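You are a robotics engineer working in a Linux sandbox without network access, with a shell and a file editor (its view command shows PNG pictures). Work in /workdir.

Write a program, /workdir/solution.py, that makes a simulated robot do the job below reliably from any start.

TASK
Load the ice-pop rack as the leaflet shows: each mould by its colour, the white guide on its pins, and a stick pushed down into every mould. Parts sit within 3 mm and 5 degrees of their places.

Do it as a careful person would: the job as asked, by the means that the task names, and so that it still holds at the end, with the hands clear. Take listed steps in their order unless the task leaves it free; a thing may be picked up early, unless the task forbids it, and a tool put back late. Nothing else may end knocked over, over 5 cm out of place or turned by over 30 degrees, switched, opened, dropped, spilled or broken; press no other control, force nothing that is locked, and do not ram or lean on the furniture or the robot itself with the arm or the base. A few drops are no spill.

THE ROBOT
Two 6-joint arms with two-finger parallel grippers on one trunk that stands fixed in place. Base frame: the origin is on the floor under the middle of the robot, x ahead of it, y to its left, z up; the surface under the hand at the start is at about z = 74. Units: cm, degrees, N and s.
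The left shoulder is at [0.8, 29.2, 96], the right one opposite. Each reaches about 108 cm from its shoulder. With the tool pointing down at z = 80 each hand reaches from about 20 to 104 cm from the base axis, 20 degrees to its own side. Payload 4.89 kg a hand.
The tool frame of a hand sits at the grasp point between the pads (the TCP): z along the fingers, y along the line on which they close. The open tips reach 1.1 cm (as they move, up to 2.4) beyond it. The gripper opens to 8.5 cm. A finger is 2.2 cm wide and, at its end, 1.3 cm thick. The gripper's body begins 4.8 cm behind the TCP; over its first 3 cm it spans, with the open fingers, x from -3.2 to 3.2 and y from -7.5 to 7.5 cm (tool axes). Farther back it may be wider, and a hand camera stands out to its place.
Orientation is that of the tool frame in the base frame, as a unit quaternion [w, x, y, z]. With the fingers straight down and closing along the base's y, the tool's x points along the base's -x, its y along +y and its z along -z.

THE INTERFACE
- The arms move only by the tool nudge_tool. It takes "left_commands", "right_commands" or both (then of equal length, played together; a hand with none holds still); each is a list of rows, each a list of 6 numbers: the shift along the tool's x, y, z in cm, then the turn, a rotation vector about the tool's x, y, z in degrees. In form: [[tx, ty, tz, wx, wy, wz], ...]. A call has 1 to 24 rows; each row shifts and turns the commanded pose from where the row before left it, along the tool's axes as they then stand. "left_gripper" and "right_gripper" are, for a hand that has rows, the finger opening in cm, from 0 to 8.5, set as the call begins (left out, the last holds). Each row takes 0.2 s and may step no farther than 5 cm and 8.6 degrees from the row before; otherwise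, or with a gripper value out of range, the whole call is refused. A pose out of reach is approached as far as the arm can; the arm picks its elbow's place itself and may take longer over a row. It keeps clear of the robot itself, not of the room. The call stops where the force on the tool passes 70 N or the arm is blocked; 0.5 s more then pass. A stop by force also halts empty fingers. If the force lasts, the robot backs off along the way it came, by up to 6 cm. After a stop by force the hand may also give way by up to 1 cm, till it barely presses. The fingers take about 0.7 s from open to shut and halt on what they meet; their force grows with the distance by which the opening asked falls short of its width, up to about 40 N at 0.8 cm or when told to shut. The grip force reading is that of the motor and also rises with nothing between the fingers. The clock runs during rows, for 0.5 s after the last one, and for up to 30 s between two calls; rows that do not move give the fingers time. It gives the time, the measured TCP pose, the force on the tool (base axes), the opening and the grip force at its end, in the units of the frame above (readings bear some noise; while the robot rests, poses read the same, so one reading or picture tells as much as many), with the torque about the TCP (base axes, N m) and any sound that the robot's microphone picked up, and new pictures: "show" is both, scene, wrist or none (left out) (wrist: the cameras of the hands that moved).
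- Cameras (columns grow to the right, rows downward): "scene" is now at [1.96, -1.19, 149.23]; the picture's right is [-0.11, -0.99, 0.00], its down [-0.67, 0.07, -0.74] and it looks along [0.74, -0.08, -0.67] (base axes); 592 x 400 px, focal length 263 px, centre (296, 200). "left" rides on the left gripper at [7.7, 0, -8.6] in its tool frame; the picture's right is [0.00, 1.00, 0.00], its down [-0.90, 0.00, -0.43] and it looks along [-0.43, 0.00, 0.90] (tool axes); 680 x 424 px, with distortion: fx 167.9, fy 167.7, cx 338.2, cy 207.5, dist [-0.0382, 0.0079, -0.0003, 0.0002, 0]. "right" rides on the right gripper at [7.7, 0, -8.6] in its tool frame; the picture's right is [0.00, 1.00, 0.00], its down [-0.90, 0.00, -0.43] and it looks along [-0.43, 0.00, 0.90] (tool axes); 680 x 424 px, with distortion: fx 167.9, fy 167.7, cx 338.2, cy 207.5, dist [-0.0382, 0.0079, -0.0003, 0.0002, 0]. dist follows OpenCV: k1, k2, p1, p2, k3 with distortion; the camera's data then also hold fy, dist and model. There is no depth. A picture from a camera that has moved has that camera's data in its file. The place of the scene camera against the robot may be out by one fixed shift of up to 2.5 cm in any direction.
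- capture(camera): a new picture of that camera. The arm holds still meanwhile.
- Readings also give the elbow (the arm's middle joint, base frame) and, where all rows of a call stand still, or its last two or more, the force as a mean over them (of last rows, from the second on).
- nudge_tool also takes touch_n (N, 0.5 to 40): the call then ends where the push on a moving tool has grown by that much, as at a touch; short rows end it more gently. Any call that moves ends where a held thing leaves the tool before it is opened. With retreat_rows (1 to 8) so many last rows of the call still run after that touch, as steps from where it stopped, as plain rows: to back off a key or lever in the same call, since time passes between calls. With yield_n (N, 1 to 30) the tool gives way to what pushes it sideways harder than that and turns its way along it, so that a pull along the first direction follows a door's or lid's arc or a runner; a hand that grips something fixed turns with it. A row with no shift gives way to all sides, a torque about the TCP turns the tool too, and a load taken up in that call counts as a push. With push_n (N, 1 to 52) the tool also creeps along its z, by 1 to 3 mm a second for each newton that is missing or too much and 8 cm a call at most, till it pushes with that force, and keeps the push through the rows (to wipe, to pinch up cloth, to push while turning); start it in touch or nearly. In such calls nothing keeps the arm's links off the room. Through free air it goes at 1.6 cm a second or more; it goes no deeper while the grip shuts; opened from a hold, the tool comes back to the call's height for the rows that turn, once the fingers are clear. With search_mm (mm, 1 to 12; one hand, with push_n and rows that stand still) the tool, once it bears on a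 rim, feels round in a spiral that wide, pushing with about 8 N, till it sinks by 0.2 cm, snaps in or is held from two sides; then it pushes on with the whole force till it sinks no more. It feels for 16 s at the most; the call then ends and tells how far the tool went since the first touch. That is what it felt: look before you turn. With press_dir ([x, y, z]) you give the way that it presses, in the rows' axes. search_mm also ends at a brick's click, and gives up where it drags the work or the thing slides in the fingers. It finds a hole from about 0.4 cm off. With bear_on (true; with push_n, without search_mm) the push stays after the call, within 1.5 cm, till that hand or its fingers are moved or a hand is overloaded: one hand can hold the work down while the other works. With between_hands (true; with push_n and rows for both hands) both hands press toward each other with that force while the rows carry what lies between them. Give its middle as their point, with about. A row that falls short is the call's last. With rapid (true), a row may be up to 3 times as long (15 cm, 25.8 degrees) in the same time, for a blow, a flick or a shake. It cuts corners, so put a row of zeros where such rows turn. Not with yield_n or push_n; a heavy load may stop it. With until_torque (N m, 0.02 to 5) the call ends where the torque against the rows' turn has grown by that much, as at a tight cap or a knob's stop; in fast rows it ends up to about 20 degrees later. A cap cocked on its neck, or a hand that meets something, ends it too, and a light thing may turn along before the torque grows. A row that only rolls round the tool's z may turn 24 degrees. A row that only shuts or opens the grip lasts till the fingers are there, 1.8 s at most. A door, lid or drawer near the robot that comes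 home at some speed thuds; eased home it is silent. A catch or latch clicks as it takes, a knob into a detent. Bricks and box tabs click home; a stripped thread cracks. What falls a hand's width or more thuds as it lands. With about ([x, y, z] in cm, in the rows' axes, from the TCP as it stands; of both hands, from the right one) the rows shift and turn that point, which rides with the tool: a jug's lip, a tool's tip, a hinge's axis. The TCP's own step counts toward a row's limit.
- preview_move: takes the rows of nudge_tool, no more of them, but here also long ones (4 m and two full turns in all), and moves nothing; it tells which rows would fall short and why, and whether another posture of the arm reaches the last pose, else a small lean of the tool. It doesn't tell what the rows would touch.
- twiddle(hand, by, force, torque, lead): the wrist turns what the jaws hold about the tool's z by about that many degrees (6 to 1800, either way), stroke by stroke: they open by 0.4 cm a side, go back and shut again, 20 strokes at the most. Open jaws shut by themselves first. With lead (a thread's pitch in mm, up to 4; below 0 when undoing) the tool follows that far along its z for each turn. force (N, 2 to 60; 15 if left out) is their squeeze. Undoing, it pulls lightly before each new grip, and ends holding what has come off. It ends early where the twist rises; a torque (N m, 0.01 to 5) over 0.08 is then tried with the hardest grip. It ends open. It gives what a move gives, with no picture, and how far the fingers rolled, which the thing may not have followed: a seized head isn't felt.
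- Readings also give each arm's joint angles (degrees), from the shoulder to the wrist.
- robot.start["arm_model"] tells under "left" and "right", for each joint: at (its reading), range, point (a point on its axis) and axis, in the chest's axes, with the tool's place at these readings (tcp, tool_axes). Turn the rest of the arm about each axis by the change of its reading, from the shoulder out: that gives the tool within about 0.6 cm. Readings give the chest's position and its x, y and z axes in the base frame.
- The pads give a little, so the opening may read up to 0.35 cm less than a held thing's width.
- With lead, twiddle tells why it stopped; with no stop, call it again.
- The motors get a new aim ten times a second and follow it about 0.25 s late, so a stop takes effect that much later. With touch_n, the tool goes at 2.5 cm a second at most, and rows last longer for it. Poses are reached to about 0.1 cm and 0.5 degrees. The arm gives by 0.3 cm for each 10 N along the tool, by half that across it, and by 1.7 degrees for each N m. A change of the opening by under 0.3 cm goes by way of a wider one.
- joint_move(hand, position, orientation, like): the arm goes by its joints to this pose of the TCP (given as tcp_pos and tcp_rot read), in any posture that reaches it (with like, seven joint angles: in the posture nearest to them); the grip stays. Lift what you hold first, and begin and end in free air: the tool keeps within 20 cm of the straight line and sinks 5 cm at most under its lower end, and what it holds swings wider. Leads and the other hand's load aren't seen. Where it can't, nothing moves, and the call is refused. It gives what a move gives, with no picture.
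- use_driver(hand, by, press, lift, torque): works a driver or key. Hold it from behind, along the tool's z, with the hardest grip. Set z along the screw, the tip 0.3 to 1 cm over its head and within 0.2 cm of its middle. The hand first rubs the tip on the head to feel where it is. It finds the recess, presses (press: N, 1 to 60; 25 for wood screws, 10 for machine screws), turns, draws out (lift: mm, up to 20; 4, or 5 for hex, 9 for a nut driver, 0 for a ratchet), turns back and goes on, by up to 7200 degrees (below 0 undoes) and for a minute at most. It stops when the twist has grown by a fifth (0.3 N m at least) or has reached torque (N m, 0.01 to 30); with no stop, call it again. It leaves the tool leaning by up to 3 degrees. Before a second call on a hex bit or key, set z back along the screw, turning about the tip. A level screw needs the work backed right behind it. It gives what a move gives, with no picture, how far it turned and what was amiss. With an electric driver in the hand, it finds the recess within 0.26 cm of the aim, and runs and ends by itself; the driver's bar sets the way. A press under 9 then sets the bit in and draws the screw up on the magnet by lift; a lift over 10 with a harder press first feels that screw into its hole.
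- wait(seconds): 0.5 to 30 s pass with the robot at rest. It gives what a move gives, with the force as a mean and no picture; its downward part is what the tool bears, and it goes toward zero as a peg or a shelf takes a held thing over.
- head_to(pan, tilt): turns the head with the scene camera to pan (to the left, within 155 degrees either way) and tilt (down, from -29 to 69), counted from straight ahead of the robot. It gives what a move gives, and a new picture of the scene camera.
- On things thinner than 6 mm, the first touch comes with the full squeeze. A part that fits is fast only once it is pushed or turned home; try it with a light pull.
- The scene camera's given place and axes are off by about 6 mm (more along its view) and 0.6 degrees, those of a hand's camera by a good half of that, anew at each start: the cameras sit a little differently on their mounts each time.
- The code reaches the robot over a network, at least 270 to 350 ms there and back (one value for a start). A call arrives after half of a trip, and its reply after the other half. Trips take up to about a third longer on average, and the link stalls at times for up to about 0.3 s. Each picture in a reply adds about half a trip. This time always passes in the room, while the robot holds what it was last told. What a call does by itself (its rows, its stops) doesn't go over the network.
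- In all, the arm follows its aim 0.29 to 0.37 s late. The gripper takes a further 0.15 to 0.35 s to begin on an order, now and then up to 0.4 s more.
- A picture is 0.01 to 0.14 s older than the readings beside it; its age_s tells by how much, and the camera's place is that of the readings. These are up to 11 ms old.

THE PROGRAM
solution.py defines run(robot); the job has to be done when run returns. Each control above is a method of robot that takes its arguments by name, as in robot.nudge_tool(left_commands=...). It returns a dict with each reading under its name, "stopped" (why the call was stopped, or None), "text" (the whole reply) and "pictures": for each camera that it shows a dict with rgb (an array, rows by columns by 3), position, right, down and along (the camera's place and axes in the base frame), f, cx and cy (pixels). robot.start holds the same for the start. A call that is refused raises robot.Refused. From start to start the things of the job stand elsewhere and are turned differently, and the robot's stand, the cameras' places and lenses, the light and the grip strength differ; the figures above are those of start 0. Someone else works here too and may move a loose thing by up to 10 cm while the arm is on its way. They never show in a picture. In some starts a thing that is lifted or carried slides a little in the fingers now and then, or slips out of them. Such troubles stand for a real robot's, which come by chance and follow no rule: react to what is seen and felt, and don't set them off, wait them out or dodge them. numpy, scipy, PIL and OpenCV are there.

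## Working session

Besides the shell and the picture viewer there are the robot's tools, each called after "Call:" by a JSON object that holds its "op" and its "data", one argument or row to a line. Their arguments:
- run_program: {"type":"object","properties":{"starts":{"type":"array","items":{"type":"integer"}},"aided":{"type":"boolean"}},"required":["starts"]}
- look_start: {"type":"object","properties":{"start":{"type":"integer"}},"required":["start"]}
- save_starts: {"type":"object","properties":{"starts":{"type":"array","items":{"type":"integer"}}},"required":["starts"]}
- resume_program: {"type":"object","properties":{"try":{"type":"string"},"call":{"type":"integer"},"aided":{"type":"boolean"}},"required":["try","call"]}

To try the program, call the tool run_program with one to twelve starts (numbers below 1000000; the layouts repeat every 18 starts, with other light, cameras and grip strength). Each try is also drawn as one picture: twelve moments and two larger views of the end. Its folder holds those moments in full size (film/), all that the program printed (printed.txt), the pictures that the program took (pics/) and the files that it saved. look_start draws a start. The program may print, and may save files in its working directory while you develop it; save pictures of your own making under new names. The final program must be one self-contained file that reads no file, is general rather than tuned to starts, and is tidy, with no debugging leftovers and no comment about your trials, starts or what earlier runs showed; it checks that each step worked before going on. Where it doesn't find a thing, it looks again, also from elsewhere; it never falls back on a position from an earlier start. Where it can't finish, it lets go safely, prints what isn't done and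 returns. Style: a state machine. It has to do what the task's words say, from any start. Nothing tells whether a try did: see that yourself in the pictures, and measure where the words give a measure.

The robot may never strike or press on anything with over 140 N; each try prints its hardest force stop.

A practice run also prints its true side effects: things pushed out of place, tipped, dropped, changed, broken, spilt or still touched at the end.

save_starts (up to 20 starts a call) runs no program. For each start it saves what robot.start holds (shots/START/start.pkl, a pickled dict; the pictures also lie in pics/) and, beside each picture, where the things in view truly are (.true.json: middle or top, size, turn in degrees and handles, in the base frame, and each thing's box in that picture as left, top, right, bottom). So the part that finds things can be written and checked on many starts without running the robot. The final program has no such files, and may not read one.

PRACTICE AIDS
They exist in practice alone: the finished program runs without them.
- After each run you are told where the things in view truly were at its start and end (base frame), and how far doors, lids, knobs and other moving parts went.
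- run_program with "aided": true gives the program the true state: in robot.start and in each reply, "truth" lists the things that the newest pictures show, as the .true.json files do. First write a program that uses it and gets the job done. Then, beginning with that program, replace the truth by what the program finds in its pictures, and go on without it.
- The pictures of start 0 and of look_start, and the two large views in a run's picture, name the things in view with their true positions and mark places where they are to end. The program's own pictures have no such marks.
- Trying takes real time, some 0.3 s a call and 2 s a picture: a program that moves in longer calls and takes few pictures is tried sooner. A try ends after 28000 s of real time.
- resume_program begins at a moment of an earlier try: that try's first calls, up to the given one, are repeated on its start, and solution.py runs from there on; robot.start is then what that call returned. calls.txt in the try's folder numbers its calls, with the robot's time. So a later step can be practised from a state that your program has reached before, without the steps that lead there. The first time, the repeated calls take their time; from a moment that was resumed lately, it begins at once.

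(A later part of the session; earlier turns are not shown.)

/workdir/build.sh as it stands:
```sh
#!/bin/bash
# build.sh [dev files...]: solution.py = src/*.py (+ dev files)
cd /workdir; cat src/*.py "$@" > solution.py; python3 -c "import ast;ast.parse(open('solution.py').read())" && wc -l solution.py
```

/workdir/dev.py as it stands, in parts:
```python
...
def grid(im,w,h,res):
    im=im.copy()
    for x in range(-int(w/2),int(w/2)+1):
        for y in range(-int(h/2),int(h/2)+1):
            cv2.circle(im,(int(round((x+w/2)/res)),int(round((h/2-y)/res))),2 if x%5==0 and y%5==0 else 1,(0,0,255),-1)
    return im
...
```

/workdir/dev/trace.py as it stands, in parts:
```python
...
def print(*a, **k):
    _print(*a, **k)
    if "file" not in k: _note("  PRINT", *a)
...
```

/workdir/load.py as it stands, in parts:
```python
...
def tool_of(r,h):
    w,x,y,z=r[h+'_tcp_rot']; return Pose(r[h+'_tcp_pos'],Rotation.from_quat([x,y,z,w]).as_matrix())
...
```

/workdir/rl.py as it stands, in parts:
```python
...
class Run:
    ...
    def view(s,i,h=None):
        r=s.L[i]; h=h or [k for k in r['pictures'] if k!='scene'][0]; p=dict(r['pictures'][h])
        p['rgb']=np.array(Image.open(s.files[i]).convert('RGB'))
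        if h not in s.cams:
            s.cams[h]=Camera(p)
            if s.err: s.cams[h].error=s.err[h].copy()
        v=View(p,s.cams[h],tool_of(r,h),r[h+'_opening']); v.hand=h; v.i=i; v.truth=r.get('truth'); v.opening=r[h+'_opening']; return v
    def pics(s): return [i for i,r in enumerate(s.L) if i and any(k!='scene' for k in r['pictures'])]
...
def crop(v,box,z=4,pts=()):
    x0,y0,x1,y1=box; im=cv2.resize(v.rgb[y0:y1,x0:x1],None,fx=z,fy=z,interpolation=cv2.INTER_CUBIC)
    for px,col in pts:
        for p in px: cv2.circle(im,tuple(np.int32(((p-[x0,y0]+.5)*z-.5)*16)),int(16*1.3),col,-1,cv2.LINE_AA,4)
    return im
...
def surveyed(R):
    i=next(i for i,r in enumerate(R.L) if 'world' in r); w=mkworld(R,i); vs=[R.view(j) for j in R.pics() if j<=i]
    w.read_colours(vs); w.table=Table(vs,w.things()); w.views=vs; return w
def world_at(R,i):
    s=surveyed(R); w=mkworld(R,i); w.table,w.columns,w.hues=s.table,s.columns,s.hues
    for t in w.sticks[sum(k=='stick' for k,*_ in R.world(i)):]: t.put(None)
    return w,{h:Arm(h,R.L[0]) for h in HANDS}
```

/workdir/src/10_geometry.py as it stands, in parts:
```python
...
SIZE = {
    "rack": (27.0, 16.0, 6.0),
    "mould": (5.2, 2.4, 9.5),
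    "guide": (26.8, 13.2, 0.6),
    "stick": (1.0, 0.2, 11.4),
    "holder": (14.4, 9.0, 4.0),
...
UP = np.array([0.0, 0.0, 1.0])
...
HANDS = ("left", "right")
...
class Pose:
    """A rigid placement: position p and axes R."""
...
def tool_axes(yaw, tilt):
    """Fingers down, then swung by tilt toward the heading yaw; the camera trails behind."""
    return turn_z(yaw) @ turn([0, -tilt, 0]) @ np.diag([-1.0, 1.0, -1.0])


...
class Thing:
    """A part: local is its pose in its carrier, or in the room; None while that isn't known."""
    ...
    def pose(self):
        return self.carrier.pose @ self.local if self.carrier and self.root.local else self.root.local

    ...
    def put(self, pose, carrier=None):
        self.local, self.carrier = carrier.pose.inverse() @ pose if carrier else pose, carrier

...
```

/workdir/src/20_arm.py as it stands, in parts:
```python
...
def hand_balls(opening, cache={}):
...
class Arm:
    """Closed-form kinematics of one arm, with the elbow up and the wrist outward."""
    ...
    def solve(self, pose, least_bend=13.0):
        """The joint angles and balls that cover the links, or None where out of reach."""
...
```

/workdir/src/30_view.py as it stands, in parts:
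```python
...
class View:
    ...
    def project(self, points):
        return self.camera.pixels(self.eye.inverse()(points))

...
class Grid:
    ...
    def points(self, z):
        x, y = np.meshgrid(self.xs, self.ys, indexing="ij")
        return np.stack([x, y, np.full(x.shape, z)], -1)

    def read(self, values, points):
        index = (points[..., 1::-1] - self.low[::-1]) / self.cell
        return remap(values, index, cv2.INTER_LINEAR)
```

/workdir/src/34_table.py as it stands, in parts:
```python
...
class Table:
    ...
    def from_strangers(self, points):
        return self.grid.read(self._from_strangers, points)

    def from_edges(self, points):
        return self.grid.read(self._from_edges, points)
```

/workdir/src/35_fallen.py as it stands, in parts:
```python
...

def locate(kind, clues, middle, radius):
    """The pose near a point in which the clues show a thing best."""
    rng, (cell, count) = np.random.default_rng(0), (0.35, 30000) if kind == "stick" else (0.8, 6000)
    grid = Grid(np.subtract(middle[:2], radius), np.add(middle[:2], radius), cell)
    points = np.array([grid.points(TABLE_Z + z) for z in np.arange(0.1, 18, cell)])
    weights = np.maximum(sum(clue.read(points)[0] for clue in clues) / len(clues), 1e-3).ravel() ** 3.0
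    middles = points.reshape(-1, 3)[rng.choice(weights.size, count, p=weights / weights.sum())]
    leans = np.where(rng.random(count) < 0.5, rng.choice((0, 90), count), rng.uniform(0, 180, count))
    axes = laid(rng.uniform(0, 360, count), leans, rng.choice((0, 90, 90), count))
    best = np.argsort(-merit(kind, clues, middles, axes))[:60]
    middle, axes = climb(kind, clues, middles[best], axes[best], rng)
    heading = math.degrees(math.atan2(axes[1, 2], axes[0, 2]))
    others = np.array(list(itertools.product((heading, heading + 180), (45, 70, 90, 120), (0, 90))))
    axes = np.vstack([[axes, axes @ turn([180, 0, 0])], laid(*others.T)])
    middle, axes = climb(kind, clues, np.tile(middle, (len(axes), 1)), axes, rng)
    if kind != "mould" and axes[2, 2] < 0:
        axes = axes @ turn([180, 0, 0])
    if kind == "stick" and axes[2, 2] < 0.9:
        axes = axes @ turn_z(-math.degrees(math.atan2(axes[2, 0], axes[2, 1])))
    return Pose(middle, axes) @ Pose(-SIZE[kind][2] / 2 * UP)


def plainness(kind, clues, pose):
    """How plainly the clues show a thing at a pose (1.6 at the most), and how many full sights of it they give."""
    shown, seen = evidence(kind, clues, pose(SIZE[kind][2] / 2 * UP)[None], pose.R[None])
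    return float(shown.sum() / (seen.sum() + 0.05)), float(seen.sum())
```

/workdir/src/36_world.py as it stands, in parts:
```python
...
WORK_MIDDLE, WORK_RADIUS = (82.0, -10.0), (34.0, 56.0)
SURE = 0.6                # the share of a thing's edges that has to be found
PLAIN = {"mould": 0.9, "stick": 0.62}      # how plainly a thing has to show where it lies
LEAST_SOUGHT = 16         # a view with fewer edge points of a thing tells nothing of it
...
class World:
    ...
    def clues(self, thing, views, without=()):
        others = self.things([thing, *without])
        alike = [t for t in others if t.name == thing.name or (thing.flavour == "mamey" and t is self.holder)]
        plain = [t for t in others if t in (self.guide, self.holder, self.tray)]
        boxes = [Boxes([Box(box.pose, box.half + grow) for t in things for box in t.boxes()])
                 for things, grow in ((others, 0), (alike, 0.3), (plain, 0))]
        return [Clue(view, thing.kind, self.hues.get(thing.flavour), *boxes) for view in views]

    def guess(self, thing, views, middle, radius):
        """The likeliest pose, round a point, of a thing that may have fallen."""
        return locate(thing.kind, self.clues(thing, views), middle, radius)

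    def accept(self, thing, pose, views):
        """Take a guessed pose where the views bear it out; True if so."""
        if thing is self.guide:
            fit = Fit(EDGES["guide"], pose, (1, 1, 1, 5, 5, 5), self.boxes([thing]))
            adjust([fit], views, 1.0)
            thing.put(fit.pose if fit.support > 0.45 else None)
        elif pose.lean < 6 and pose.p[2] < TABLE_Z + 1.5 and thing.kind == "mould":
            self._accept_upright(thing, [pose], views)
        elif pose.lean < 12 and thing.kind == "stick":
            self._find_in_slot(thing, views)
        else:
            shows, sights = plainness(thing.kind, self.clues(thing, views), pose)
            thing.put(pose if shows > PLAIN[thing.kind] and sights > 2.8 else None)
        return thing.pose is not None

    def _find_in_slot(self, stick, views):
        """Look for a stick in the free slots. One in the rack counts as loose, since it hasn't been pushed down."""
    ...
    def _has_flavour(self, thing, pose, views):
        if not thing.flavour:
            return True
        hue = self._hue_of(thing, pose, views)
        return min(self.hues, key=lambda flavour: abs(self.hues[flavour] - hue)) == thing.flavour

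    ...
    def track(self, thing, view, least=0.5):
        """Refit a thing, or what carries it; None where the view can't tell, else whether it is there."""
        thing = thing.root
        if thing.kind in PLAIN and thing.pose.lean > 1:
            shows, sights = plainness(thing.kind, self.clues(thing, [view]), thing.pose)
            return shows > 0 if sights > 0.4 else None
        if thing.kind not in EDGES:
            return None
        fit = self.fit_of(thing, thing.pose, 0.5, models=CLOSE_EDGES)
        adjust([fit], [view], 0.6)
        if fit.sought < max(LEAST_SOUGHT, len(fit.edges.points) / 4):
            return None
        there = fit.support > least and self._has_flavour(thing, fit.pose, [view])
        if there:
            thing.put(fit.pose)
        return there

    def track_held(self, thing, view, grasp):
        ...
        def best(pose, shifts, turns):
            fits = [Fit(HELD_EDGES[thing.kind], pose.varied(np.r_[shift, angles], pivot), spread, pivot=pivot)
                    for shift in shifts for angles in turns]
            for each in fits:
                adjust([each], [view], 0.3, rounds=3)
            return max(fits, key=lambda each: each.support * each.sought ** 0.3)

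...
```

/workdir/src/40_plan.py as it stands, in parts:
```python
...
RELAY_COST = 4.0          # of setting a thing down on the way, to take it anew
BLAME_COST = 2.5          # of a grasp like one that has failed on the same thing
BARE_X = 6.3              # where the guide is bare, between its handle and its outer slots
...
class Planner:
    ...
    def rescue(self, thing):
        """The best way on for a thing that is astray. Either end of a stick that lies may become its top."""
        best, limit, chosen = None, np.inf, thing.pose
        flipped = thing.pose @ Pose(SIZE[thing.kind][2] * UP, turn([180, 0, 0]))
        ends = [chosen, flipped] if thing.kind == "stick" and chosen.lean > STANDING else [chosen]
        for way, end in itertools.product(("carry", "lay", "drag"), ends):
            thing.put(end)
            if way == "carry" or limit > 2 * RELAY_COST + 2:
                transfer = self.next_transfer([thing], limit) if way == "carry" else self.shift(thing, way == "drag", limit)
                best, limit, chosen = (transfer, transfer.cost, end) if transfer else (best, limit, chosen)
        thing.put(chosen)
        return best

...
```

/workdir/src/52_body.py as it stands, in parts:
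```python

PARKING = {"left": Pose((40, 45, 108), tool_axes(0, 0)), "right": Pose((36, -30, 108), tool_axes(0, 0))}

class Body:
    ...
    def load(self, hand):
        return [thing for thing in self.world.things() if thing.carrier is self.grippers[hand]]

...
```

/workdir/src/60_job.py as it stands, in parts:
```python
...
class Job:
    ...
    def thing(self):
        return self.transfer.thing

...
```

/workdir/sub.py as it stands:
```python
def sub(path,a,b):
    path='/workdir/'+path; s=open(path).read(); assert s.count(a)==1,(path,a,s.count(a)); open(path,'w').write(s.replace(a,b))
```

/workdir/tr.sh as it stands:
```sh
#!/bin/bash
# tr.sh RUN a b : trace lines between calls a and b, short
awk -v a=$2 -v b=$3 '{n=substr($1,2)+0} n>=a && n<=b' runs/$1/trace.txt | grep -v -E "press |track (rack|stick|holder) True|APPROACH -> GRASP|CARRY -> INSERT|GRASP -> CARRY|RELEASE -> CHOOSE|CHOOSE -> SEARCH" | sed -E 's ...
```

View /tmp/a.png

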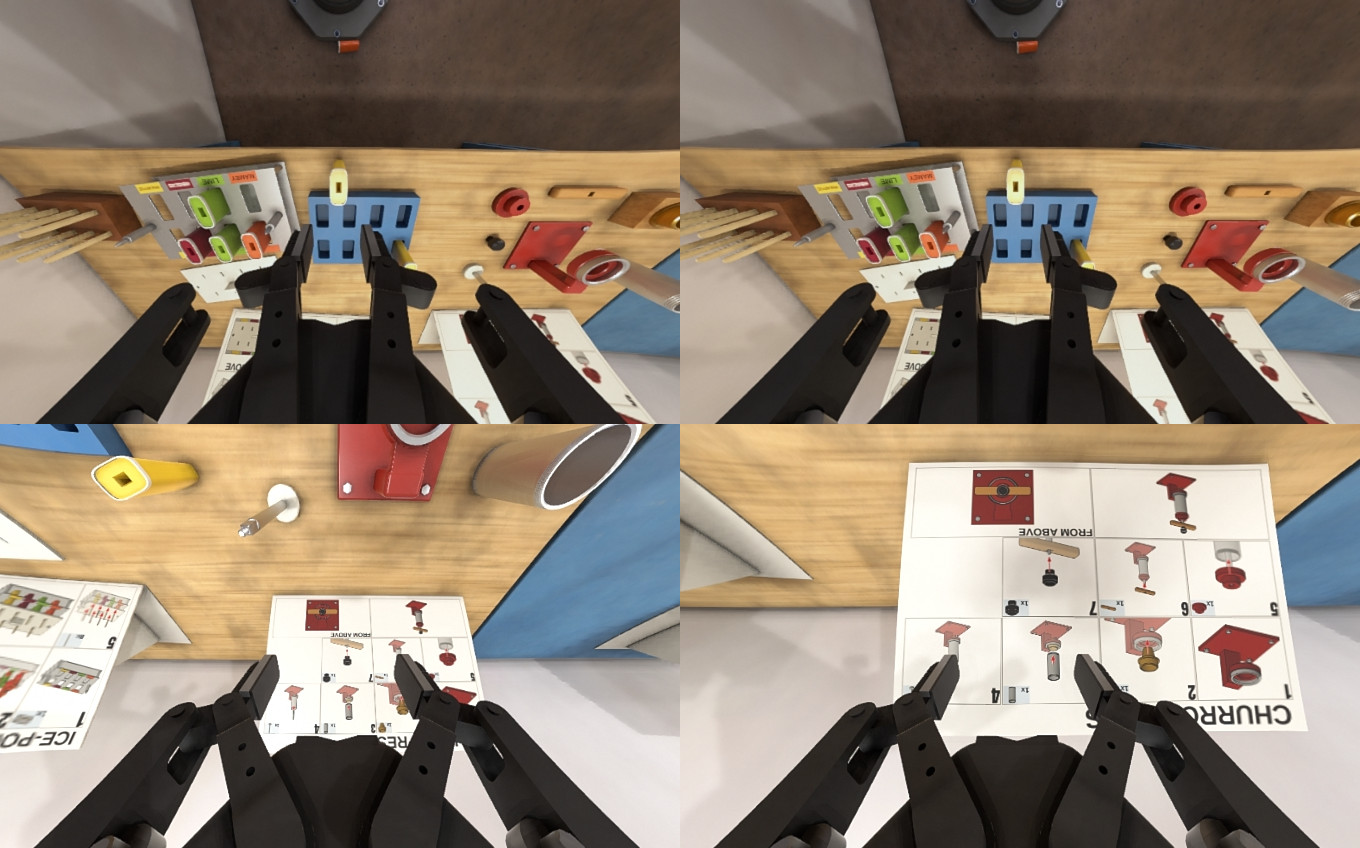

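```bash
cd /workdir; export OMP_NUM_THREADS=1; ./tr.sh 021_start89 396 470 200 | grep -v "CHOOSE -> CHOOSE"; ./tr.sh 021_start89 510 552 200;  ./tr.sh 021_start90 451 556 200 | grep -E "guess|accept|find|GRASP|DROPP|track_tip"
```

```text
[398 1514] guess stick 4 [ 73.72 -28.62 74.1 ] [0.99 0.1 0. ] [0.87 3.4 ] err [-0.08 -0.12 -0. ] lean 90.0/90 dyaw -0.1
[398 1514] accept stick True err [-0.08 -0.12 -0. ] lean 90.0/90 dyaw -0.1
[398 1514] SEARCH -> CHOOSE 37.7 
[398 1514] CHOOSE -> APPROACH 0.8 stick at [ 79.39 -28.04 74.1 ] left w1.0 grip 10.4 LOW short 0 tilt 40 yaw -174 cost 2.3 goal rack [ 2.75 -3.4 4. ] lean 0
[401 1546] PRINT The hand didn't get to the stick.
[401 1546] APPROACH -> CHOOSE 0.1 
[401 1546] CHOOSE -> APPROACH 0.7 stick at [ 79.39 -28.04 74.1 ] left w1.0 grip 10.4 LOW short 0 tilt -45 yaw 6 cost 4.0 goal rack [ 2.75 -3.4 4. ] lean 0
[403 1551] PRINT The hand didn't get to the stick.
[403 1551] APPROACH -> CHOOSE 0.3 
[403 1551] CHOOSE -> APPROACH 0.7 stick at [ 79.39 -28.04 74.1 ] left w1.0 grip 10.4 LOW short 0 tilt 40 yaw -174 cost 4.8 goal rack [ 2.75 -3.4 4. ] lean 0
[408 1572] reach True above plan -0.40 touched True [0.9 0.2 0.6]
[414 1585] PRINT The stick didn't get to its goal.
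[414 1585] CARRY -> TURN_BACK 0.3 
[414 1585] TURN_BACK -> CARRY 0.2 
[421 1607] INSERT -> RELEASE 0.1 
[423 1613] PRINT The stick doesn't stand where it was let go.
[428 1631] guess stick 4 [71.97 2.84 79.71] [ 0.02 -0.26 0.96] [0.44 3.6 ] err [-0.03 0.14 0.11] lean 15.2/13 dyaw 17.3
[433 1664] guess stick 4 [71.89 2.76 79.48] [-0. -0.23 0.97] [0.55 3.92] err [-0.11 0.06 -0.12] lean 13.1/13 dyaw 2.8
[433 1664] accept stick False 
[438 1699] guess stick 8 [71.9 2.69 80.17] [ 0.02 -0.25 0.97] [0.44 8. ] err [-0.1 -0.01 0.57] lean 14.8/13 dyaw 14.6
[438 1699] accept stick False 
[438 1699] find stick False 
[453 1777] guess stick 12 [106.22 -15.43 74.28] [0.07 1. 0. ] [0.43 9.1 ] err [25.82 0.07 -9.42] lean 90.0/0 dyaw 0.8
[458 1822] guess stick 4 [106.46 -10.43 74.28] [0.06 1. 0. ] [0.36 4. ] err [26.46 10.57 -9.42] lean 90.0/0 dyaw 1.6
[458 1822] accept stick False 
[464 1862] guess stick 8 [106.26 -10.89 74.53] [0.05 1. 0.01] [0.38 8. ] err [26.26 10.11 -9.17] lean 89.6/0 dyaw 1.9
[464 1862] accept stick False 
[464 1862] find stick False 
[464 1862] PRINT The stick wasn't found again.
[464 1862] SEARCH -> CHOOSE 205.9 
[464 1862] CHOOSE -> APPROACH 1.4 stick at [ 73.56 -22.06 84.99] left w1.0 grip 10.4 LOW short 0 tilt 50 yaw 91 cost 1.5 goal rack [ 2.75 -3.4 4. ] lean 0
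[470 1914] reach True above plan -0.49 touched True [-0.2 0.3 0.4]
[514 2047] STOP None ['heard: thud'] [ 78.35 -37.04 102.93] F [ 0.1 -0.5 -0.6] 1.5
[514 2047] DROPPED stick
[515 2048] STOP None ['heard: thud'] [ 78.35 -37.06 102.93] F [-0.5 -0.1 0.1] 1.5
[515 2048] PRINT The stick left the fingers.
[519 2061] guess stick 4 [ 94.89 -33.31 85.31] [-0.84 -0.08 0.54] [0.33 3.27] err [ 14.89 -12.31 1.61] lean 57.2/0 dyaw 10.7
[523 2090] guess stick 4 [103.13 -25.65 78.49] [-0.08 -1. 0.04] [0.21 4. ] err [23.13 -4.65 -5.21] lean 87.8/0 dyaw 0.3
[523 2090] accept stick False 
[527 2121] guess stick 8 [105.1 -30.67 74.26] [0.07 1. 0. ] [0.38 8. ] err [15.2 19.13 -0.24] lean 89.9/90 dyaw 33.0
[527 2121] accept stick False 
[527 2121] find stick False 
[542 2199] guess stick 12 [105.69 -21.91 74.4 ] [0.07 1. 0. ] [0.43 8.95] err [25.69 -0.91 -9.3 ] lean 90.0/0 dyaw -10.7
[547 2244] guess stick 4 [105.08 -30.77 74.3 ] [-0.08 -1. 0.01] [0.41 4. ] err [15.18 19.03 -0.2 ] lean 89.5/90 dyaw 32.7
[547 2244] accept stick False 
[551 2274] guess stick 8 [105.1 -30.92 74.27] [0.06 1. 0. ] [0.36 8. ] err [15.2 18.88 -0.23] lean 89.9/90 dyaw 33.3
[551 2274] accept stick False 
[551 2274] find stick False 
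[551 2274] PRINT The stick wasn't found again.
[551 2274] SEARCH -> CHOOSE 215.2 
[551 2274] CHOOSE -> APPROACH 0.3 stick at [ 83.69 -41.55 74.7 ] right w1.0 grip 10.4 short 0 tilt 15 yaw -85 cost 6.5 goal rack [-8.25 3.4 4. ] lean 0
[451 1541] guess stick 4 [ 77.87 -38.94 77.68] [-0.33 -0.78 0.53] [0.88 3.42] err [-0.23 -0.84 0.48] lean 58.1/65 dyaw -26.9
[451 1541] accept stick True err [-0.23 -0.84 0.48] lean 58.1/65 dyaw -26.9
[461 1598] track_tip stick True err [0.02 0.89 1.04] lean 3.3/12 dyaw -21.9 local [6.21 0.12 6.33]
[472 1624] guess stick 4 [ 80.14 -14.4 85.21] [0.05 1. 0. ] [0.56 4. ] err [ 0.04 0. -0.09] lean 90.0/90 dyaw 0.4
[478 1662] guess stick 4 [ 80.13 -14.53 85.19] [-0.05 -1. 0.01] [0.53 4. ] err [ 0.03 -0.13 -0.11] lean 89.3/90 dyaw 0.3
[478 1662] accept stick False 
[482 1688] guess stick 8 [ 80.13 -14.48 85.17] [-0.05 -1. 0.01] [0.56 8. ] err [ 0.03 -0.08 -0.13] lean 89.5/90 dyaw 0.2
[482 1688] accept stick False 
[482 1688] find stick False 
[497 1765] guess stick 12 [ 80.07 -14.51 85.31] [-0.05 -1. 0. ] [0.74 9.4 ] err [-0.03 -0.11 0.01] lean 89.8/90 dyaw 0.2
[502 1811] guess stick 4 [ 80.13 -14.52 85.13] [-0.05 -1. 0.01] [0.52 4. ] err [ 0.03 -0.12 -0.17] lean 89.4/90 dyaw 0.2
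[502 1811] accept stick False 
[506 1842] guess stick 8 [ 80.13 -14.52 85.14] [-0.05 -1. 0.01] [0.55 8. ] err [ 0.03 -0.12 -0.16] lean 89.5/90 dyaw 0.3
[506 1842] accept stick False 
[506 1842] find stick False 
[516 1900] DROPPED stick
[521 1912] guess stick 4 [ 80.1 -14.34 85.32] [-0.05 -1. 0.02] [0.7 3.52] err [-0. 0.06 0.02] lean 89.1/90 dyaw -0.0
[527 1951] guess stick 4 [ 80.12 -14.38 85.17] [-0.05 -1. 0.01] [0.53 4. ] err [ 0.02 0.02 -0.13] lean 89.7/90 dyaw 0.2
[527 1951] accept stick False 
[531 1982] guess stick 8 [ 80.12 -14.37 85.19] [-0.05 -1. 0.01] [0.55 8. ] err [ 0.02 0.03 -0.11] lean 89.6/90 dyaw 0.3
[531 1982] accept stick False 
[531 1982] find stick False 
[546 2058] guess stick 12 [ 80.07 -14.51 85.3 ] [0.04 1. 0.01] [ 0.65 10.35] err [-0.03 -0.11 -0. ] lean 89.5/90 dyaw 0.6
[551 2105] guess stick 4 [ 80.13 -14.55 85.19] [-0.05 -1. 0. ] [0.55 4. ] err [ 0.03 -0.15 -0.11] lean 89.8/90 dyaw 0.2
[551 2105] accept stick False 
[555 2135] guess stick 8 [ 80.13 -14.53 85.17] [0.05 1. 0.01] [0.57 8. ] err [ 0.03 -0.13 -0.13] lean 89.6/90 dyaw 0.3
[555 2135] accept stick False 
[555 2135] find stick False 
```

```bash
cd /workdir; export OMP_NUM_THREADS=1; python3 - <<'E'
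import pickle
L=pickle.load(open('/workdir/runs/021_start89/log.pkl','rb'))
for i in list(range(398,405))+list(range(410,417)):
    r=L[i]; kw=r['call'][1]; h='left' if 'left_commands' in kw else 'right'
    print(i,h,len(kw[h+'_commands']),r[h+'_tcp_pos'],r[h+'_joint angles'],r['stopped'],r['text'].splitlines()[0][:200])
E
cat src/20_arm.py
```

```text
398 right 6 [66.92, -28.68, 93.11] [-0.1, 17.7, 0.0, 107.3, 139.9, 90.0, -0.3] None time: 1513.5
399 right 9 [36.01, -29.94, 107.97] [-2.8, -28.0, 0.0, 120.1, 92.4, 89.7, -2.6] None time: 1538.9
400 left 24 [65.5, -23.12, 102.85] [49.5, 53.0, 0.0, 44.8, 117.3, 132.5, -118.1] None time: 1544.6
401 left 4 [65.51, -23.22, 102.84] [49.5, 52.8, 0.0, 45.2, 118.2, 132.3, -118.8] None time: 1545.9
402 left 24 [65.61, -23.22, 102.85] [49.4, 52.9, 0.0, 45.0, 118.2, 132.3, -118.8] None time: 1548.1
403 left 11 [61.85, -20.86, 94.6] [43.5, 41.7, 0.0, 79.8, 158.7, 104.8, -102.6] None time: 1551.2
404 left 10 [67.75, -28.8, 102.11] [49.8, 58.7, 0.0, 39.2, 131.0, 127.9, -134.1] None time: 1554.7
410 left 4 [67.94, -29.14, 76.4] [50.2, 77.0, 0.0, 42.3, 153.2, 129.5, -136.3] None time: 1576.7
411 left 9 [68.1, -29.15, 78.0] [50.1, 75.7, 0.0, 42.6, 152.2, 129.4, -136.4] None time: 1579.4
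412 left 17 [67.86, -29.15, 97.67] [50.2, 61.5, 0.0, 41.3, 136.6, 129.5, -136.3] None time: 1582.5
413 left 24 [67.86, -29.16, 97.65] [50.2, 61.5, 0.0, 41.3, 136.7, 129.5, -136.3] None time: 1583.9
414 left 2 [67.86, -29.15, 97.65] [50.2, 61.5, 0.0, 41.3, 136.7, 129.5, -136.3] None time: 1585.2
415 left 20 [72.13, 6.29, 102.33] [5.7, 29.5, 0.0, 79.8, 113.9, 50.1, -82.8] None time: 1590.5
416 left 1 [72.04, 6.28, 102.32] [5.8, 29.2, 0.0, 80.3, 114.6, 50.2, -82.1] None time: 1591.8

# ------------------------------------------------------------------------ hands and arms

CAMERA_AT = np.array([7.7, 0.0, -8.6])
FULL_OPENING, FINGER_WIDTH = 8.5, 2.2


def finger_reach(opening):
    """How far the tips stand beyond the tool's origin; they swing on links 5.7 cm long."""
    return min(2.4, math.sqrt(5.7 ** 2 - (opening / 2 - 0.5) ** 2) - 3.2)


def hand_boxes(opening, palm=4.8):
    """The gripper's fingers, links and body in the tool frame."""
    inner, tip = opening / 2, finger_reach(opening)
    knuckle_y, knuckle_z = min(2.95 + 1.22 * inner, 7.0), -0.1 - 0.49 * inner

    def bar(a, b, width, thickness):
        a, b = np.r_[0, a], np.r_[0, b]
        along = unit(b - a)
        axes = np.array([[1, 0, 0], np.cross(along, [1, 0, 0]), along]).T
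        return Box(Pose((a + b) / 2, axes), np.array([width, thickness, np.linalg.norm(b - a)]) / 2)

    boxes = [bar((0, -palm), (0, -14), 6.4, 7.5)]
    for s in (-1, 1):
        boxes += [
            bar((s * (inner + 0.67), tip), (s * (inner + 0.67), tip - 4.0), 2.2, 1.34),
            bar((s * (inner + 0.4), tip - 4.5), (s * knuckle_y, knuckle_z - 2.0), 2.2, 1.5),
            bar((s * knuckle_y, knuckle_z), (s * knuckle_y, knuckle_z - 3.3), 1.8, 1.7),
            bar((s * (inner + 0.75), tip - 3.9), (s * 1.3, -7.7), 3.9, 1.3),
            bar((s * (4.6 + 0.5 * inner), tip - 4.4), (s * (5.7 + 0.2 * inner), -8.5), 2.8, 1.8),
        ]
    return boxes


def hand_balls(opening, cache={}):
    key = round(opening, 1)
    if key not in cache:
        tip = finger_reach(key)
        corners = [(x, s * (key / 2 + y), tip, 0) for x in (-1.1, 1.1) for y in (0, 1.3) for s in (-1, 1)]
        camera = [(8.1, 0, -9.6, 2.8), (5.5, 0, -12.0, 2.5)]
        collar = [(*turn_z(angle)[:2, 0] * 4.3, z, 1.2) for angle in range(0, 360, 20) for z in (-9.2, -11.2, -13.2)]
        cache[key] = np.vstack([b.balls() for b in hand_boxes(key)] + [corners, camera, collar])
    return cache[key]


class Arm:
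    """Closed-form kinematics of one arm, with the elbow up and the wrist outward."""

    def __init__(self, hand, start):
        model = start["arm_model"][hand]
        point, axis = np.array(model["point"]), unit(np.array(model["axis"], float))
        wrist = point[5] + axis[5] * ((point[6] - point[5]) @ axis[5])
        self.mirror = np.array([1.0, -1.0 if hand == "left" else 1.0, 1.0])
        self.base = point[0] + np.array(start["chest position"])
        self.upper = np.linalg.norm(np.cross(point[3] - point[1], axis[1]))
        self.fore = np.linalg.norm(np.cross(point[4] - point[3], axis[1]))
        self.offset = abs((wrist - point[0]) @ axis[1])
        self.knuckle = abs((wrist - point[4]) @ axis[5])
        self.tool = abs((np.array(model["tcp"]) - wrist) @ axis[6])
        self.ranges = np.array(model["range"])[[0, 1, 3, 4, 5, 6]]

    def solve(self, pose, least_bend=13.0):
        """The joint angles and balls that cover the links, or None where out of reach."""
        x, z = pose.R[:, 0] * self.mirror, pose.R[:, 2] * self.mirror
        wrist = (pose.p - self.base) * self.mirror - self.tool * z
        radius = math.hypot(wrist[0], wrist[1])
        if radius < self.offset + 5:
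            return None
        swing = math.atan2(wrist[1], wrist[0]) - math.asin(self.offset / radius)
        c, s = math.cos(swing), math.sin(swing)
        out, side = np.array([c, s, 0]), np.array([-s, c, 0])
        forward, rise = -z[2], z @ out
        link = (forward * out + rise * UP) / max(math.hypot(forward, rise), 1e-6)
        end = wrist - self.knuckle * link - self.offset * side
        r, h = end @ out, end[2]
        cosine = (r * r + h * h - self.upper ** 2 - self.fore ** 2) / (2 * self.upper * self.fore)
        if not -1 < cosine < math.cos(math.radians(least_bend)):
            return None
        bend = math.acos(cosine)
        lift = math.atan2(r, h) - math.atan2(self.fore * math.sin(bend), self.upper + self.fore * cosine)
        pitch = lift + bend + math.atan2(rise, forward)
        roll = math.atan2(-np.linalg.det([link, x, z]), -link @ x)
        angles = np.degrees([swing, lift, bend, pitch, math.acos(np.clip(z @ side, -1, 1)), roll])
        if (angles < self.ranges[:, 0] + 3).any() or (angles > self.ranges[:, 1] - 3).any():
            return None
        elbow = self.upper * (math.sin(lift) * out + math.cos(lift) * UP)
        joint = end + self.offset * side
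        centres = np.array([wrist + 8 * z, wrist + 4 * z, wrist, wrist - 2 * z, wrist - 5 * link,
                            joint, joint - 2 * link, end + 9 * side, end - 1.3 * side, end + 4.5 * side, end]
                           + [end + (elbow - end) * k / 8 for k in range(1, 9)])
        radii = np.r_[np.full(9, 4.4), 5.3, 5.3, np.linspace(4.4, 6.3, 8)]
        return angles, np.c_[centres * self.mirror + self.base, radii]
```

```bash
cd /workdir; export OMP_NUM_THREADS=1; python3 - <<'E'
import pickle, numpy as np
L=pickle.load(open('/workdir/runs/021_start89/log.pkl','rb'))
for i in (400,402,413):
    r=L[i]; print(i,[l[:330] for l in r['text'].splitlines() if not l.startswith(('left_','right_','chest','head','time'))]); print(np.round(r['call'][1]['left_commands'][:3],1), r['left_elbow'], r['right_elbow'])
print(L[0]['arm_model']['left']['range'])
import glob
for f in sorted(glob.glob('/workdir/runs/0[12]*/log.pkl')):
    L=pickle.load(open(f,'rb'))
    s=[(i,[l[:140] for l in r['text'].splitlines() if 'short' in l or 'reach' in l]) for i,r in enumerate(L) if i and ('short' in r['text'] or 'reach' in r['text'])]
    if s: print(f.split('/')[-2],len(s),s[:1])
E
```

```text
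400 ['left hand out of reach, approached as far as the arm can: row 24 (row 24: the arm would meet the other arm; short by 1.7 cm and 4.0 degrees)', "left joints allow a turn about the tool's z of: [50.0, -290.0]"]
[[-0.6 -1.5  0.1 -0.   1.   3.5]
 [-1.3 -2.9  0.2 -0.2  2.   7. ]
 [-1.6 -2.7  0.1 -0.5  2.   6.9]] [27.65, 15.59, 121.6] [-13.91, -40.32, 133.6]
402 ['left hand out of reach, approached as far as the arm can: row 1 (row 1: the arm would meet the other arm; short by 2.0 cm and 0.0 degrees)', "left joints allow a turn about the tool's z of: [50.0, -290.0]"]
[[-0.5 -1.8 -0.6  0.   0.   0. ]
 [-1.1 -3.7 -1.1  0.   0.   0. ]
 [-0.5 -1.8 -0.6  0.   0.   0. ]] [27.58, 16.07, 121.32] [-13.91, -40.32, 133.6]
413 ['left hand out of reach, approached as far as the arm can: row 1 (row 1: the arm would meet the other arm; short by 2.0 cm and 0.0 degrees)', "left joints allow a turn about the tool's z of: [30.0, -310.0]"]
[[-0.7 -1.6 -0.9  0.   0.   0. ]
 [-1.5 -3.3 -1.8  0.   0.   0. ]
 [-0.7 -1.6 -0.9  0.   0.   0. ]] [29.32, 12.83, 116.5] [-13.91, -40.32, 133.6]
[[-170.0, 170.0], [-95.0, 112.0], [0.0, 0.0], [2.0, 164.0], [-66.0, 273.0], [-170.0, 170.0], [-175.0, 175.0]]
013_start17 1 [(481, ['right hand out of reach, approached as far as the arm can: row 8 (row 8: joint 3 at its end (1 is at the shoulder); short by 3.0 cm and 0.0 '])]
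013_start30 3 [(153, ['left hand out of reach, approached as far as the arm can: row 16 (row 16: the arm would meet the other arm; short by 0.9 cm and 2.0 degrees)'])]
017_start48 2 [(166, ['left hand out of reach, approached as far as the arm can: row 1 (row 1: the arm would meet the other arm; short by 0.5 cm and 2.0 degrees)'])]
019_start69 2 [(286, ['left hand out of reach, approached as far as the arm can: row 18 (row 18: the arm would meet the other arm; short by 0.6 cm and 0.0 degrees)'])]
019_start76 3 [(232, ['left hand out of reach, approached as far as the arm can: row 16 (row 16: the arm would meet the other arm; short by 1.1 cm and 1.0 degrees)'])]
019_start79 1 [(887, ['left hand out of reach, approached as far as the arm can: row 5 (row 5: joint 3 at its end (1 is at the shoulder); short by 1.3 cm and 0.0 d'])]
019_start82 25 [(661, ['right hand out of reach, approached as far as the arm can: row 4 (row 4: joint 3 at its end (1 is at the shoulder); short by 1.2 cm and 2.0 '])]
020_start66 1 [(262, ['left hand out of reach, approached as far as the arm can: row 2 (row 2: the arm would meet the other arm; short by 1.5 cm and 0.0 degrees)'])]
021_start87 2 [(637, ['left hand out of reach, approached as far as the arm can: row 20 (row 20: the arm would meet the other arm; short by 3.4 cm and 2.0 degrees)'])]
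021_start89 6 [(400, ['left hand out of reach, approached as far as the arm can: row 24 (row 24: the arm would meet the other arm; short by 1.7 cm and 4.0 degrees)'])]
```

```bash
cd /workdir; export OMP_NUM_THREADS=1; ./build.sh >/dev/null; cat > t51.py <<'E'
exec(open('/workdir/rl.py').read())
def balls(arms,h,p,o):
    s=arms[h].solve(p,least_bend=1); b=hand_balls(o)
    return np.vstack([np.c_[p(b[:,:3]),b[:,3]],s[1]]) if s else None
def gap(a,b): return (np.linalg.norm(a[:,None,:3]-b[:,:3],axis=2)-a[:,None,3]-b[:,3]).min()
walls=[]
for f in sorted(glob.glob('runs/0[12]*/log.pkl')):
    L=pickle.load(open(f,'rb')); arms={h:Arm(h,L[0]) for h in HANDS}
    for i,r in enumerate(L):
        if i and 'meet the other' in r['text']:
            a=balls(arms,'left',tool_of(r,'left'),r['left_opening']); 
            print(f[5:16],i,np.round(r['left_tcp_pos']),np.round(r['right_tcp_pos']),[round(gap(a,balls(arms,'right',p,8.5)),1) for p in [tool_of(r,'right')]+[Pose(q,tool_axes(0,0)) for q in ((28,-34,108),(26,-36,108),(30,-36,125),(28,-34,98))]])
for q in ((36,-30,108),(28,-34,108),(26,-36,108),(30,-36,125),(28,-34,98)):
    s=arms['right'].solve(Pose(q,tool_axes(0,0))); print(q,s[0].round(),(s[1][:,1]-s[1][:,3]).min(),s[1][-1].round())
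for n in range(84,92): print(round(surveyed(Run(f'021_start{n}')).table.wall,1),end=' ')
E
python3 t51.py
```

```text
013_start30 153 [ 64. -34.  97.] [ 36. -30. 108.] [np.float64(0.8), np.float64(9.3), np.float64(12.0), np.float64(13.3), np.float64(9.3)]
013_start30 154 [ 64. -34.  97.] [ 36. -30. 108.] [np.float64(0.8), np.float64(9.4), np.float64(12.0), np.float64(13.3), np.float64(9.3)]
013_start30 162 [ 64. -34.  96.] [ 36. -30. 108.] [np.float64(1.0), np.float64(9.1), np.float64(11.7), np.float64(13.5), np.float64(8.6)]
017_start48 166 [ 64. -34.  97.] [ 36. -30. 108.] [np.float64(0.7), np.float64(9.0), np.float64(11.7), np.float64(13.1), np.float64(8.8)]
017_start48 174 [ 64. -35.  96.] [ 36. -30. 108.] [np.float64(1.0), np.float64(9.2), np.float64(11.7), np.float64(13.6), np.float64(8.6)]
019_start69 286 [ 54. -30.  97.] [ 36. -30. 108.] [np.float64(-0.2), np.float64(8.1), np.float64(11.0), np.float64(10.3), np.float64(9.2)]
019_start69 330 [ 53. -25.  97.] [ 36. -30. 108.] [np.float64(-1.6), np.float64(6.6), np.float64(9.3), np.float64(8.6), np.float64(7.8)]
019_start76 232 [ 48. -22.  98.] [ 36. -30. 108.] [np.float64(-0.5), np.float64(6.4), np.float64(9.2), np.float64(8.9), np.float64(8.3)]
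019_start76 233 [ 49. -22.  98.] [ 36. -30. 108.] [np.float64(-0.7), np.float64(6.4), np.float64(9.2), np.float64(8.9), np.float64(8.4)]
019_start76 307 [ 55. -25.  98.] [ 36. -30. 108.] [np.float64(-0.1), np.float64(8.0), np.float64(10.9), np.float64(9.7), np.float64(9.1)]
020_start66 262 [ 64. -34.  96.] [ 36. -30. 108.] [np.float64(0.6), np.float64(8.4), np.float64(10.9), np.float64(13.5), np.float64(7.0)]
021_start87 637 [ 59. -36.  96.] [ 36. -30. 108.] [np.float64(0.8), np.float64(9.5), np.float64(12.2), np.float64(12.7), np.float64(9.2)]
021_start87 714 [ 53. -24.  98.] [ 36. -30. 108.] [np.float64(-1.0), np.float64(7.3), np.float64(10.0), np.float64(9.1), np.float64(8.4)]
021_start89 400 [ 66. -23. 103.] [ 36. -30. 108.] [np.float64(0.7), np.float64(9.4), np.float64(12.2), np.float64(12.1), np.float64(10.0)]
021_start89 401 [ 66. -23. 103.] [ 36. -30. 108.] [np.float64(0.6), np.float64(9.3), np.float64(12.1), np.float64(12.1), np.float64(10.0)]
021_start89 402 [ 66. -23. 103.] [ 36. -30. 108.] [np.float64(0.8), np.float64(9.5), np.float64(12.3), np.float64(12.2), np.float64(10.1)]
021_start89 404 [ 68. -29. 102.] [ 36. -30. 108.] [np.float64(1.4), np.float64(9.9), np.float64(12.6), np.float64(13.3), np.float64(9.0)]
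021_start89 412 [ 68. -29.  98.] [ 36. -30. 108.] [np.float64(1.6), np.float64(10.4), np.float64(12.7), np.float64(14.8), np.float64(8.5)]
021_start89 413 [ 68. -29.  98.] [ 36. -30. 108.] [np.float64(1.5), np.float64(10.4), np.float64(12.7), np.float64(14.8), np.float64(8.5)]
(36, -30, 108) [ -3. -28. 120.  92.  90.  -3.] -48.61128117322738 [-14. -41. 134.   6.]
(28, -34, 108) [-15. -44. 126.  82.  90. -15.] -50.02258630855 [-23. -34. 126.   6.]
(26, -36, 108) [-23. -49. 127.  77.  90. -23.] -49.96046218387485 [-24. -29. 124.   6.]
(30, -36, 125) [-19. -34.  97.  62.  90. -19.] -51.09879561117726 [-17. -34. 131.   6.]
(28, -34, 98) [-15. -45. 141.  96.  90. -15.] -50.02258630855 [-23. -34. 126.   6.]
-71.2 -65.7 -61.2 -56.2 -56.2 -56.2 -66.2 -66.2 
```

```bash
cd /workdir; export OMP_NUM_THREADS=1; python3 - <<'E'
exec(open('/workdir/sub.py').read())
sub('src/52_body.py','Pose((36, -30, 108), tool_axes(0, 0))','Pose((31, -35, 120), tool_axes(0, 0))')
sub('src/36_world.py','''        there = fit.support > least and self._has_flavour(thing, fit.pose, [view])
        if there:
            thing.put(fit.pose)
        return there
''','''        if fit.support > least:
            thing.put(fit.pose)
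        return bool(fit.support > least)
''')
sub('src/34_table.py','''        return self.grid.read(self._from_edges, points)
''','''        return self.grid.read(self._from_edges, points)

    def is_ours(self, points):
        """Which points lie over the table, and clear of the things of other jobs."""
        return (self.from_edges(points) > 0) & (self.from_strangers(points) > 2.5)
''')
sub('src/35_fallen.py','''def locate(kind, clues, middle, radius):
    """The pose near a point in which the clues show a thing best."""''','''def locate(kind, clues, table, middle, radius):
    """The pose over the table, near a point, in which the clues show a thing best."""''')
sub('src/35_fallen.py','''    weights = np.maximum(sum(clue.read(points)[0] for clue in clues) / len(clues), 1e-3).ravel() ** 3.0
''','''    likely = sum(clue.read(points)[0] for clue in clues) / len(clues) * table.is_ours(points[0])
    weights = np.maximum(likely, 1e-3).ravel() ** 3.0
''')
sub('src/36_world.py','locate(thing.kind, self.clues(thing, views), middle, radius)','locate(thing.kind, self.clues(thing, views), self.table, middle, radius)')
sub('src/36_world.py','''            thing.put(pose if shows > PLAIN[thing.kind] and sights > 2.8 else None)
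''','''            ours = self.table.is_ours(pose([SIZE[thing.kind][2] / 2 * UP]))[0]
            thing.put(pose if ours and shows > PLAIN[thing.kind] and sights > 2.8 else None)
''')
sub('src/36_world.py','"stick": 0.62}  ','"stick": 0.48}  ')
sub('src/40_plan.py','''BLAME_COST = 2.5 ''','''RECKLESS_COST = 30.0      # a way to a thing that is astray isn't taken from here on
BLAME_COST = 2.5 ''')
sub('src/40_plan.py','best, limit, chosen = None, np.inf, thing.pose','best, limit, chosen = None, RECKLESS_COST, thing.pose')
E
./build.sh; cat src/10_geometry.py | sed -n 1,199p
```

```text
2112 solution.py
"""Load the ice-pop rack: moulds by colour, the guide on its pins, a stick in every mould.

Lengths are in cm and angles in degrees. A thing's own frame stands in the middle of its
foot, with z up and x along its longer side.
"""
import collections
import functools
import itertools
import math
from dataclasses import dataclass, field, replace
from enum import Enum

import cv2
import numpy as np
from scipy import fft, ndimage
from scipy.spatial.transform import Rotation

# ---------------------------------------------------------------------------- the parts

TABLE_Z = 74.0
SIZE = {
    "rack": (27.0, 16.0, 6.0),
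    "mould": (5.2, 2.4, 9.5),
    "guide": (26.8, 13.2, 0.6),
    "stick": (1.0, 0.2, 11.4),
    "holder": (14.4, 9.0, 4.0),
    "tray": (20.4, 15.8, 3.2),
}
HANDLE = (4.0, 1.2, 2.8)
MOULD_FOOT, RIM_FOOT = np.array([4.12, 1.7]), 9.1
COLUMNS, ROWS = (-8.25, -2.75, 2.75, 8.25), (-3.4, 3.4)
PLACES = tuple(itertools.product(COLUMNS, ROWS))
PIN_X, PIN_TOP, LABEL_Y = 12.2, 11.8, 7.1
MOULD_SEAT, GUIDE_SEAT, STICK_SEAT = 0.7, 10.2, 4.0
TRAY_FLOOR = 0.5
HOLDER_PLACES, HOLDER_FLOOR = tuple(itertools.product((-5.4, -1.8, 1.8, 5.4), (-2.5, 2.5))), 0.7
FLAVOURS_BY_HUE = ("hibiscus", "mamey", "pineapple", "lime")
LEAFLET_STEPS = (("lime", "mamey"), ("pineapple", "hibiscus"))
ASKEW, STANDING = 20.0, 45.0      # a thing that leans farther is astray, and lies

UP = np.array([0.0, 0.0, 1.0])
FAR = 1000.0
HANDS = ("left", "right")


# ----------------------------------------------------------------------------- geometry

def unit(v):
    return v / np.maximum(np.linalg.norm(v, axis=-1, keepdims=True), 1e-9)


def wrap(angle, period=360.0):
    return (angle + period / 2) % period - period / 2


def turn(rotvec):
    return cv2.Rodrigues(np.radians(np.asarray(rotvec, float)))[0]


def turn_z(angle):
    return turn([0, 0, angle])


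def rotvec_of(matrix):
    return Rotation.from_matrix(matrix).as_rotvec(degrees=True)


class Pose:
    """A rigid placement: position p and axes R."""

    def __init__(self, p=(0, 0, 0), R=None):
        self.p = np.array(p, float)
        self.R = np.eye(3) if R is None else R

    def __matmul__(self, other):
        return Pose(self.p + self.R @ other.p, self.R @ other.R)

    def __call__(self, points):
        return np.asarray(points, float) @ self.R.T + self.p

    def inverse(self):
        return Pose(-self.R.T @ self.p, self.R.T)

    def shifted(self, by):
        return Pose(self.p + by, self.R)

    def raised(self, by):
        return self.shifted(by * UP)

    def varied(self, x, pivot=(0, 0, 0)):
        """Shifted by x[:3] and turned by x[3:] about pivot, all in the pose's own axes."""
        R = turn(x[3:6])
        return self @ Pose(x[:3] + pivot - R @ pivot, R)

    @property
    def yaw(self):
        return math.degrees(math.atan2(-self.R[0, 1], self.R[1, 1]))

    @property
    def lean(self):
        return math.degrees(math.acos(min(1.0, max(-1.0, self.R[2, 2]))))


def upright(x, y, z, yaw):
    return Pose((x, y, z), turn_z(yaw))


def both_ways(pose):
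    return [pose, pose @ upright(0, 0, 0, 180)]


def tool_axes(yaw, tilt):
    """Fingers down, then swung by tilt toward the heading yaw; the camera trails behind."""
    return turn_z(yaw) @ turn([0, -tilt, 0]) @ np.diag([-1.0, 1.0, -1.0])


@dataclass
class Box:
    pose: Pose
    half: np.ndarray

    def lattice(self, count):
        return self.pose(np.array(list(itertools.product(np.linspace(-1, 1, count), repeat=3))) * self.half)

    def balls(self, smallest=0.5):
        """Rows of x, y, z and radius: balls that fill the box."""
        radius = self.half.min()
        spans = [np.linspace(radius - h, h - radius, 1 + math.ceil(1.6 * (h - radius) / max(radius, smallest)))
                 for h in self.half]
        centres = self.pose(list(itertools.product(*spans)))
        return np.c_[centres, np.full(len(centres), radius)]


def block(pose, size, at=(0, 0, 0)):
    """A box of that size whose foot stands at a point of the pose's frame."""
    half = np.array(size) / 2
    return Box(pose @ Pose(at + half * UP), half)


class Boxes:
    """Many boxes, for tests against many points at once."""

    def __init__(self, boxes):
        self.axes = np.array([b.pose.R for b in boxes]).reshape(-1, 3, 3)
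        self.centres = np.array([b.pose.p for b in boxes]).reshape(-1, 1, 3)
        self.halves = np.array([b.half for b in boxes]).reshape(-1, 1, 3)

    def distance(self, points):
        over = np.abs((points - self.centres) @ self.axes) - self.halves
        outside = np.sqrt((np.maximum(over, 0) ** 2).sum(2))
        return (outside + np.minimum(over.max(2), 0)).min(0, initial=np.inf)

    def ranges(self, eye, rays):
        """How far the rays go from the eye till they meet a box."""
        start, way = (eye - self.centres) @ self.axes, rays @ self.axes
        way = np.where(np.abs(way) < 1e-9, 1e-9, way)
        middle, half = -start / way, self.halves / np.abs(way)
        enter, leave = (middle - half).max(2), (middle + half).min(2)
        return np.where((enter < leave) & (leave > 0), enter, FAR).min(0, initial=FAR)

    def hide(self, eye, points):
        """Which points are hidden from the eye by one of the boxes."""
        return self.ranges(eye, unit(points - eye)) < np.linalg.norm(points - eye, axis=1) - 0.35


@dataclass(eq=False)
class Thing:
    """A part: local is its pose in its carrier, or in the room; None while that isn't known."""
    kind: str
    local: Pose = None
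    carrier: object = None
    flavour: str = ""

    @property
    def name(self):
        return f"{self.flavour} {self.kind}".strip()

    @property
    def pose(self):
        return self.carrier.pose @ self.local if self.carrier and self.root.local else self.root.local

    @property
    def root(self):
        return self.carrier.root if self.carrier else self

    def put(self, pose, carrier=None):
        self.local, self.carrier = carrier.pose.inverse() @ pose if carrier else pose, carrier

    def boxes(self, pose=None):
        pose = pose or self.pose
        boxes = [block(pose, SIZE[self.kind])]
        if self.kind == "guide":
            boxes.append(block(pose, HANDLE, (0, 0, SIZE["guide"][2])))
        if self.kind == "rack":
            for x in (-PIN_X, PIN_X):
                boxes.append(block(pose, (1.4, 1.4, GUIDE_SEAT), (x, 0, 0)))
                boxes.append(block(pose, (0.7, 0.7, PIN_TOP), (x, 0, 0)))
        return boxes
```

```bash
cd /workdir; export OMP_NUM_THREADS=1; cat > t52.py <<'E'
exec(open('/workdir/rl.py').read())
import time
for run,i0,a,b,kind,fl,mid,rad in (('021_start89',515,515,519,'stick','',(78,-37),(20,20)),('021_start89',515,528,542,'stick','',WORK_MIDDLE,WORK_RADIUS),('021_start84',163,178,191,'mould','hibiscus',WORK_MIDDLE,WORK_RADIUS),('021_start84',163,192,196,'mould','hibiscus',(101,35),(8,8))):
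    R=Run(run); w,arms=world_at(R,i0); vs=[R.view(j) for j in R.pics() if a<=j<=b]
    t=Thing(kind,flavour=fl); t0=time.time()
    p=w.guess(t,vs,mid,rad); print(run,len(vs),p(SIZE[kind][2]/2*UP).round(1),p.R[:,2].round(2),plainness(kind,w.clues(t,vs),p),w.accept(t,p,vs),round(time.time()-t0))
R=Run('021_start89'); vs=[R.view(j) for j in R.pics() if 515<=j<=542]
P=np.array([[89.9,-49.8,74.5]]); ims=[]
for v in vs:
    px=v.project(P)[0]
    if 40<px[0]<640 and 40<px[1]<384: ims.append(crop(v,(int(px[0])-40,int(px[1])-40,int(px[0])+40,int(px[1])+40),3))
print(len(ims)); Image.fromarray(np.hstack(ims[:6])).save('/tmp/a.png')
E
python3 t52.py
```

```text
021_start89 4 [ 96.9 -32.6  84. ] [-0.69  0.36  0.63] (0.20923261642456054, 3.7) False 26
021_start89 12 [72.1  1.9 79.9] [-0.04 -0.01  1.  ] (0.5069079041009835, 6.275) False 81
021_start84 11 [80.7 43.2 73.7] [-0.26 -0.77  0.59] (0.43178213764996315, 9.775) False 49
021_start84 5 [102.7  36.5  79.5] [ 0.05  0.99 -0.1 ] (0.7820110509891322, 5.0) False 24
16
```

View /tmp/a.png

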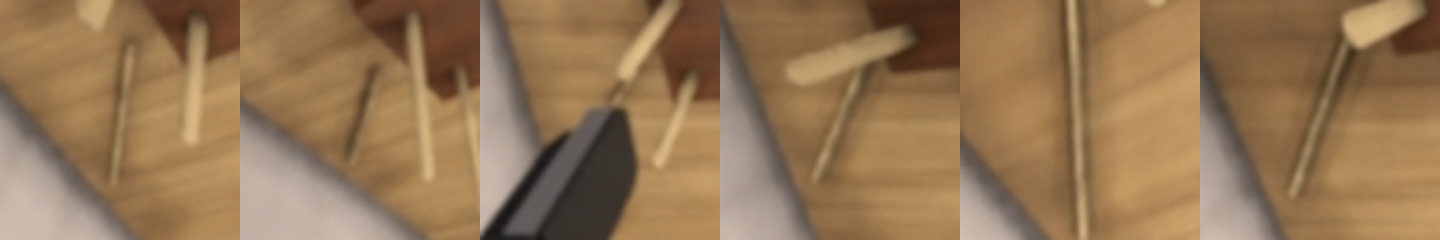

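```bash
cd /workdir; export OMP_NUM_THREADS=1; python3 - <<'E'
exec(open('/workdir/sub.py').read())
sub('src/36_world.py','''        elif pose.lean < 12 and thing.kind == "stick":
            self._find_in_slot(thing, views)
        else:
''','''        elif not (pose.lean < 12 and thing.kind == "stick" and self._find_in_slot(thing, views)):
''')
E
./build.sh dev/trace.py; cp -r src dev/src_v5
```

```text
2192 solution.py
```

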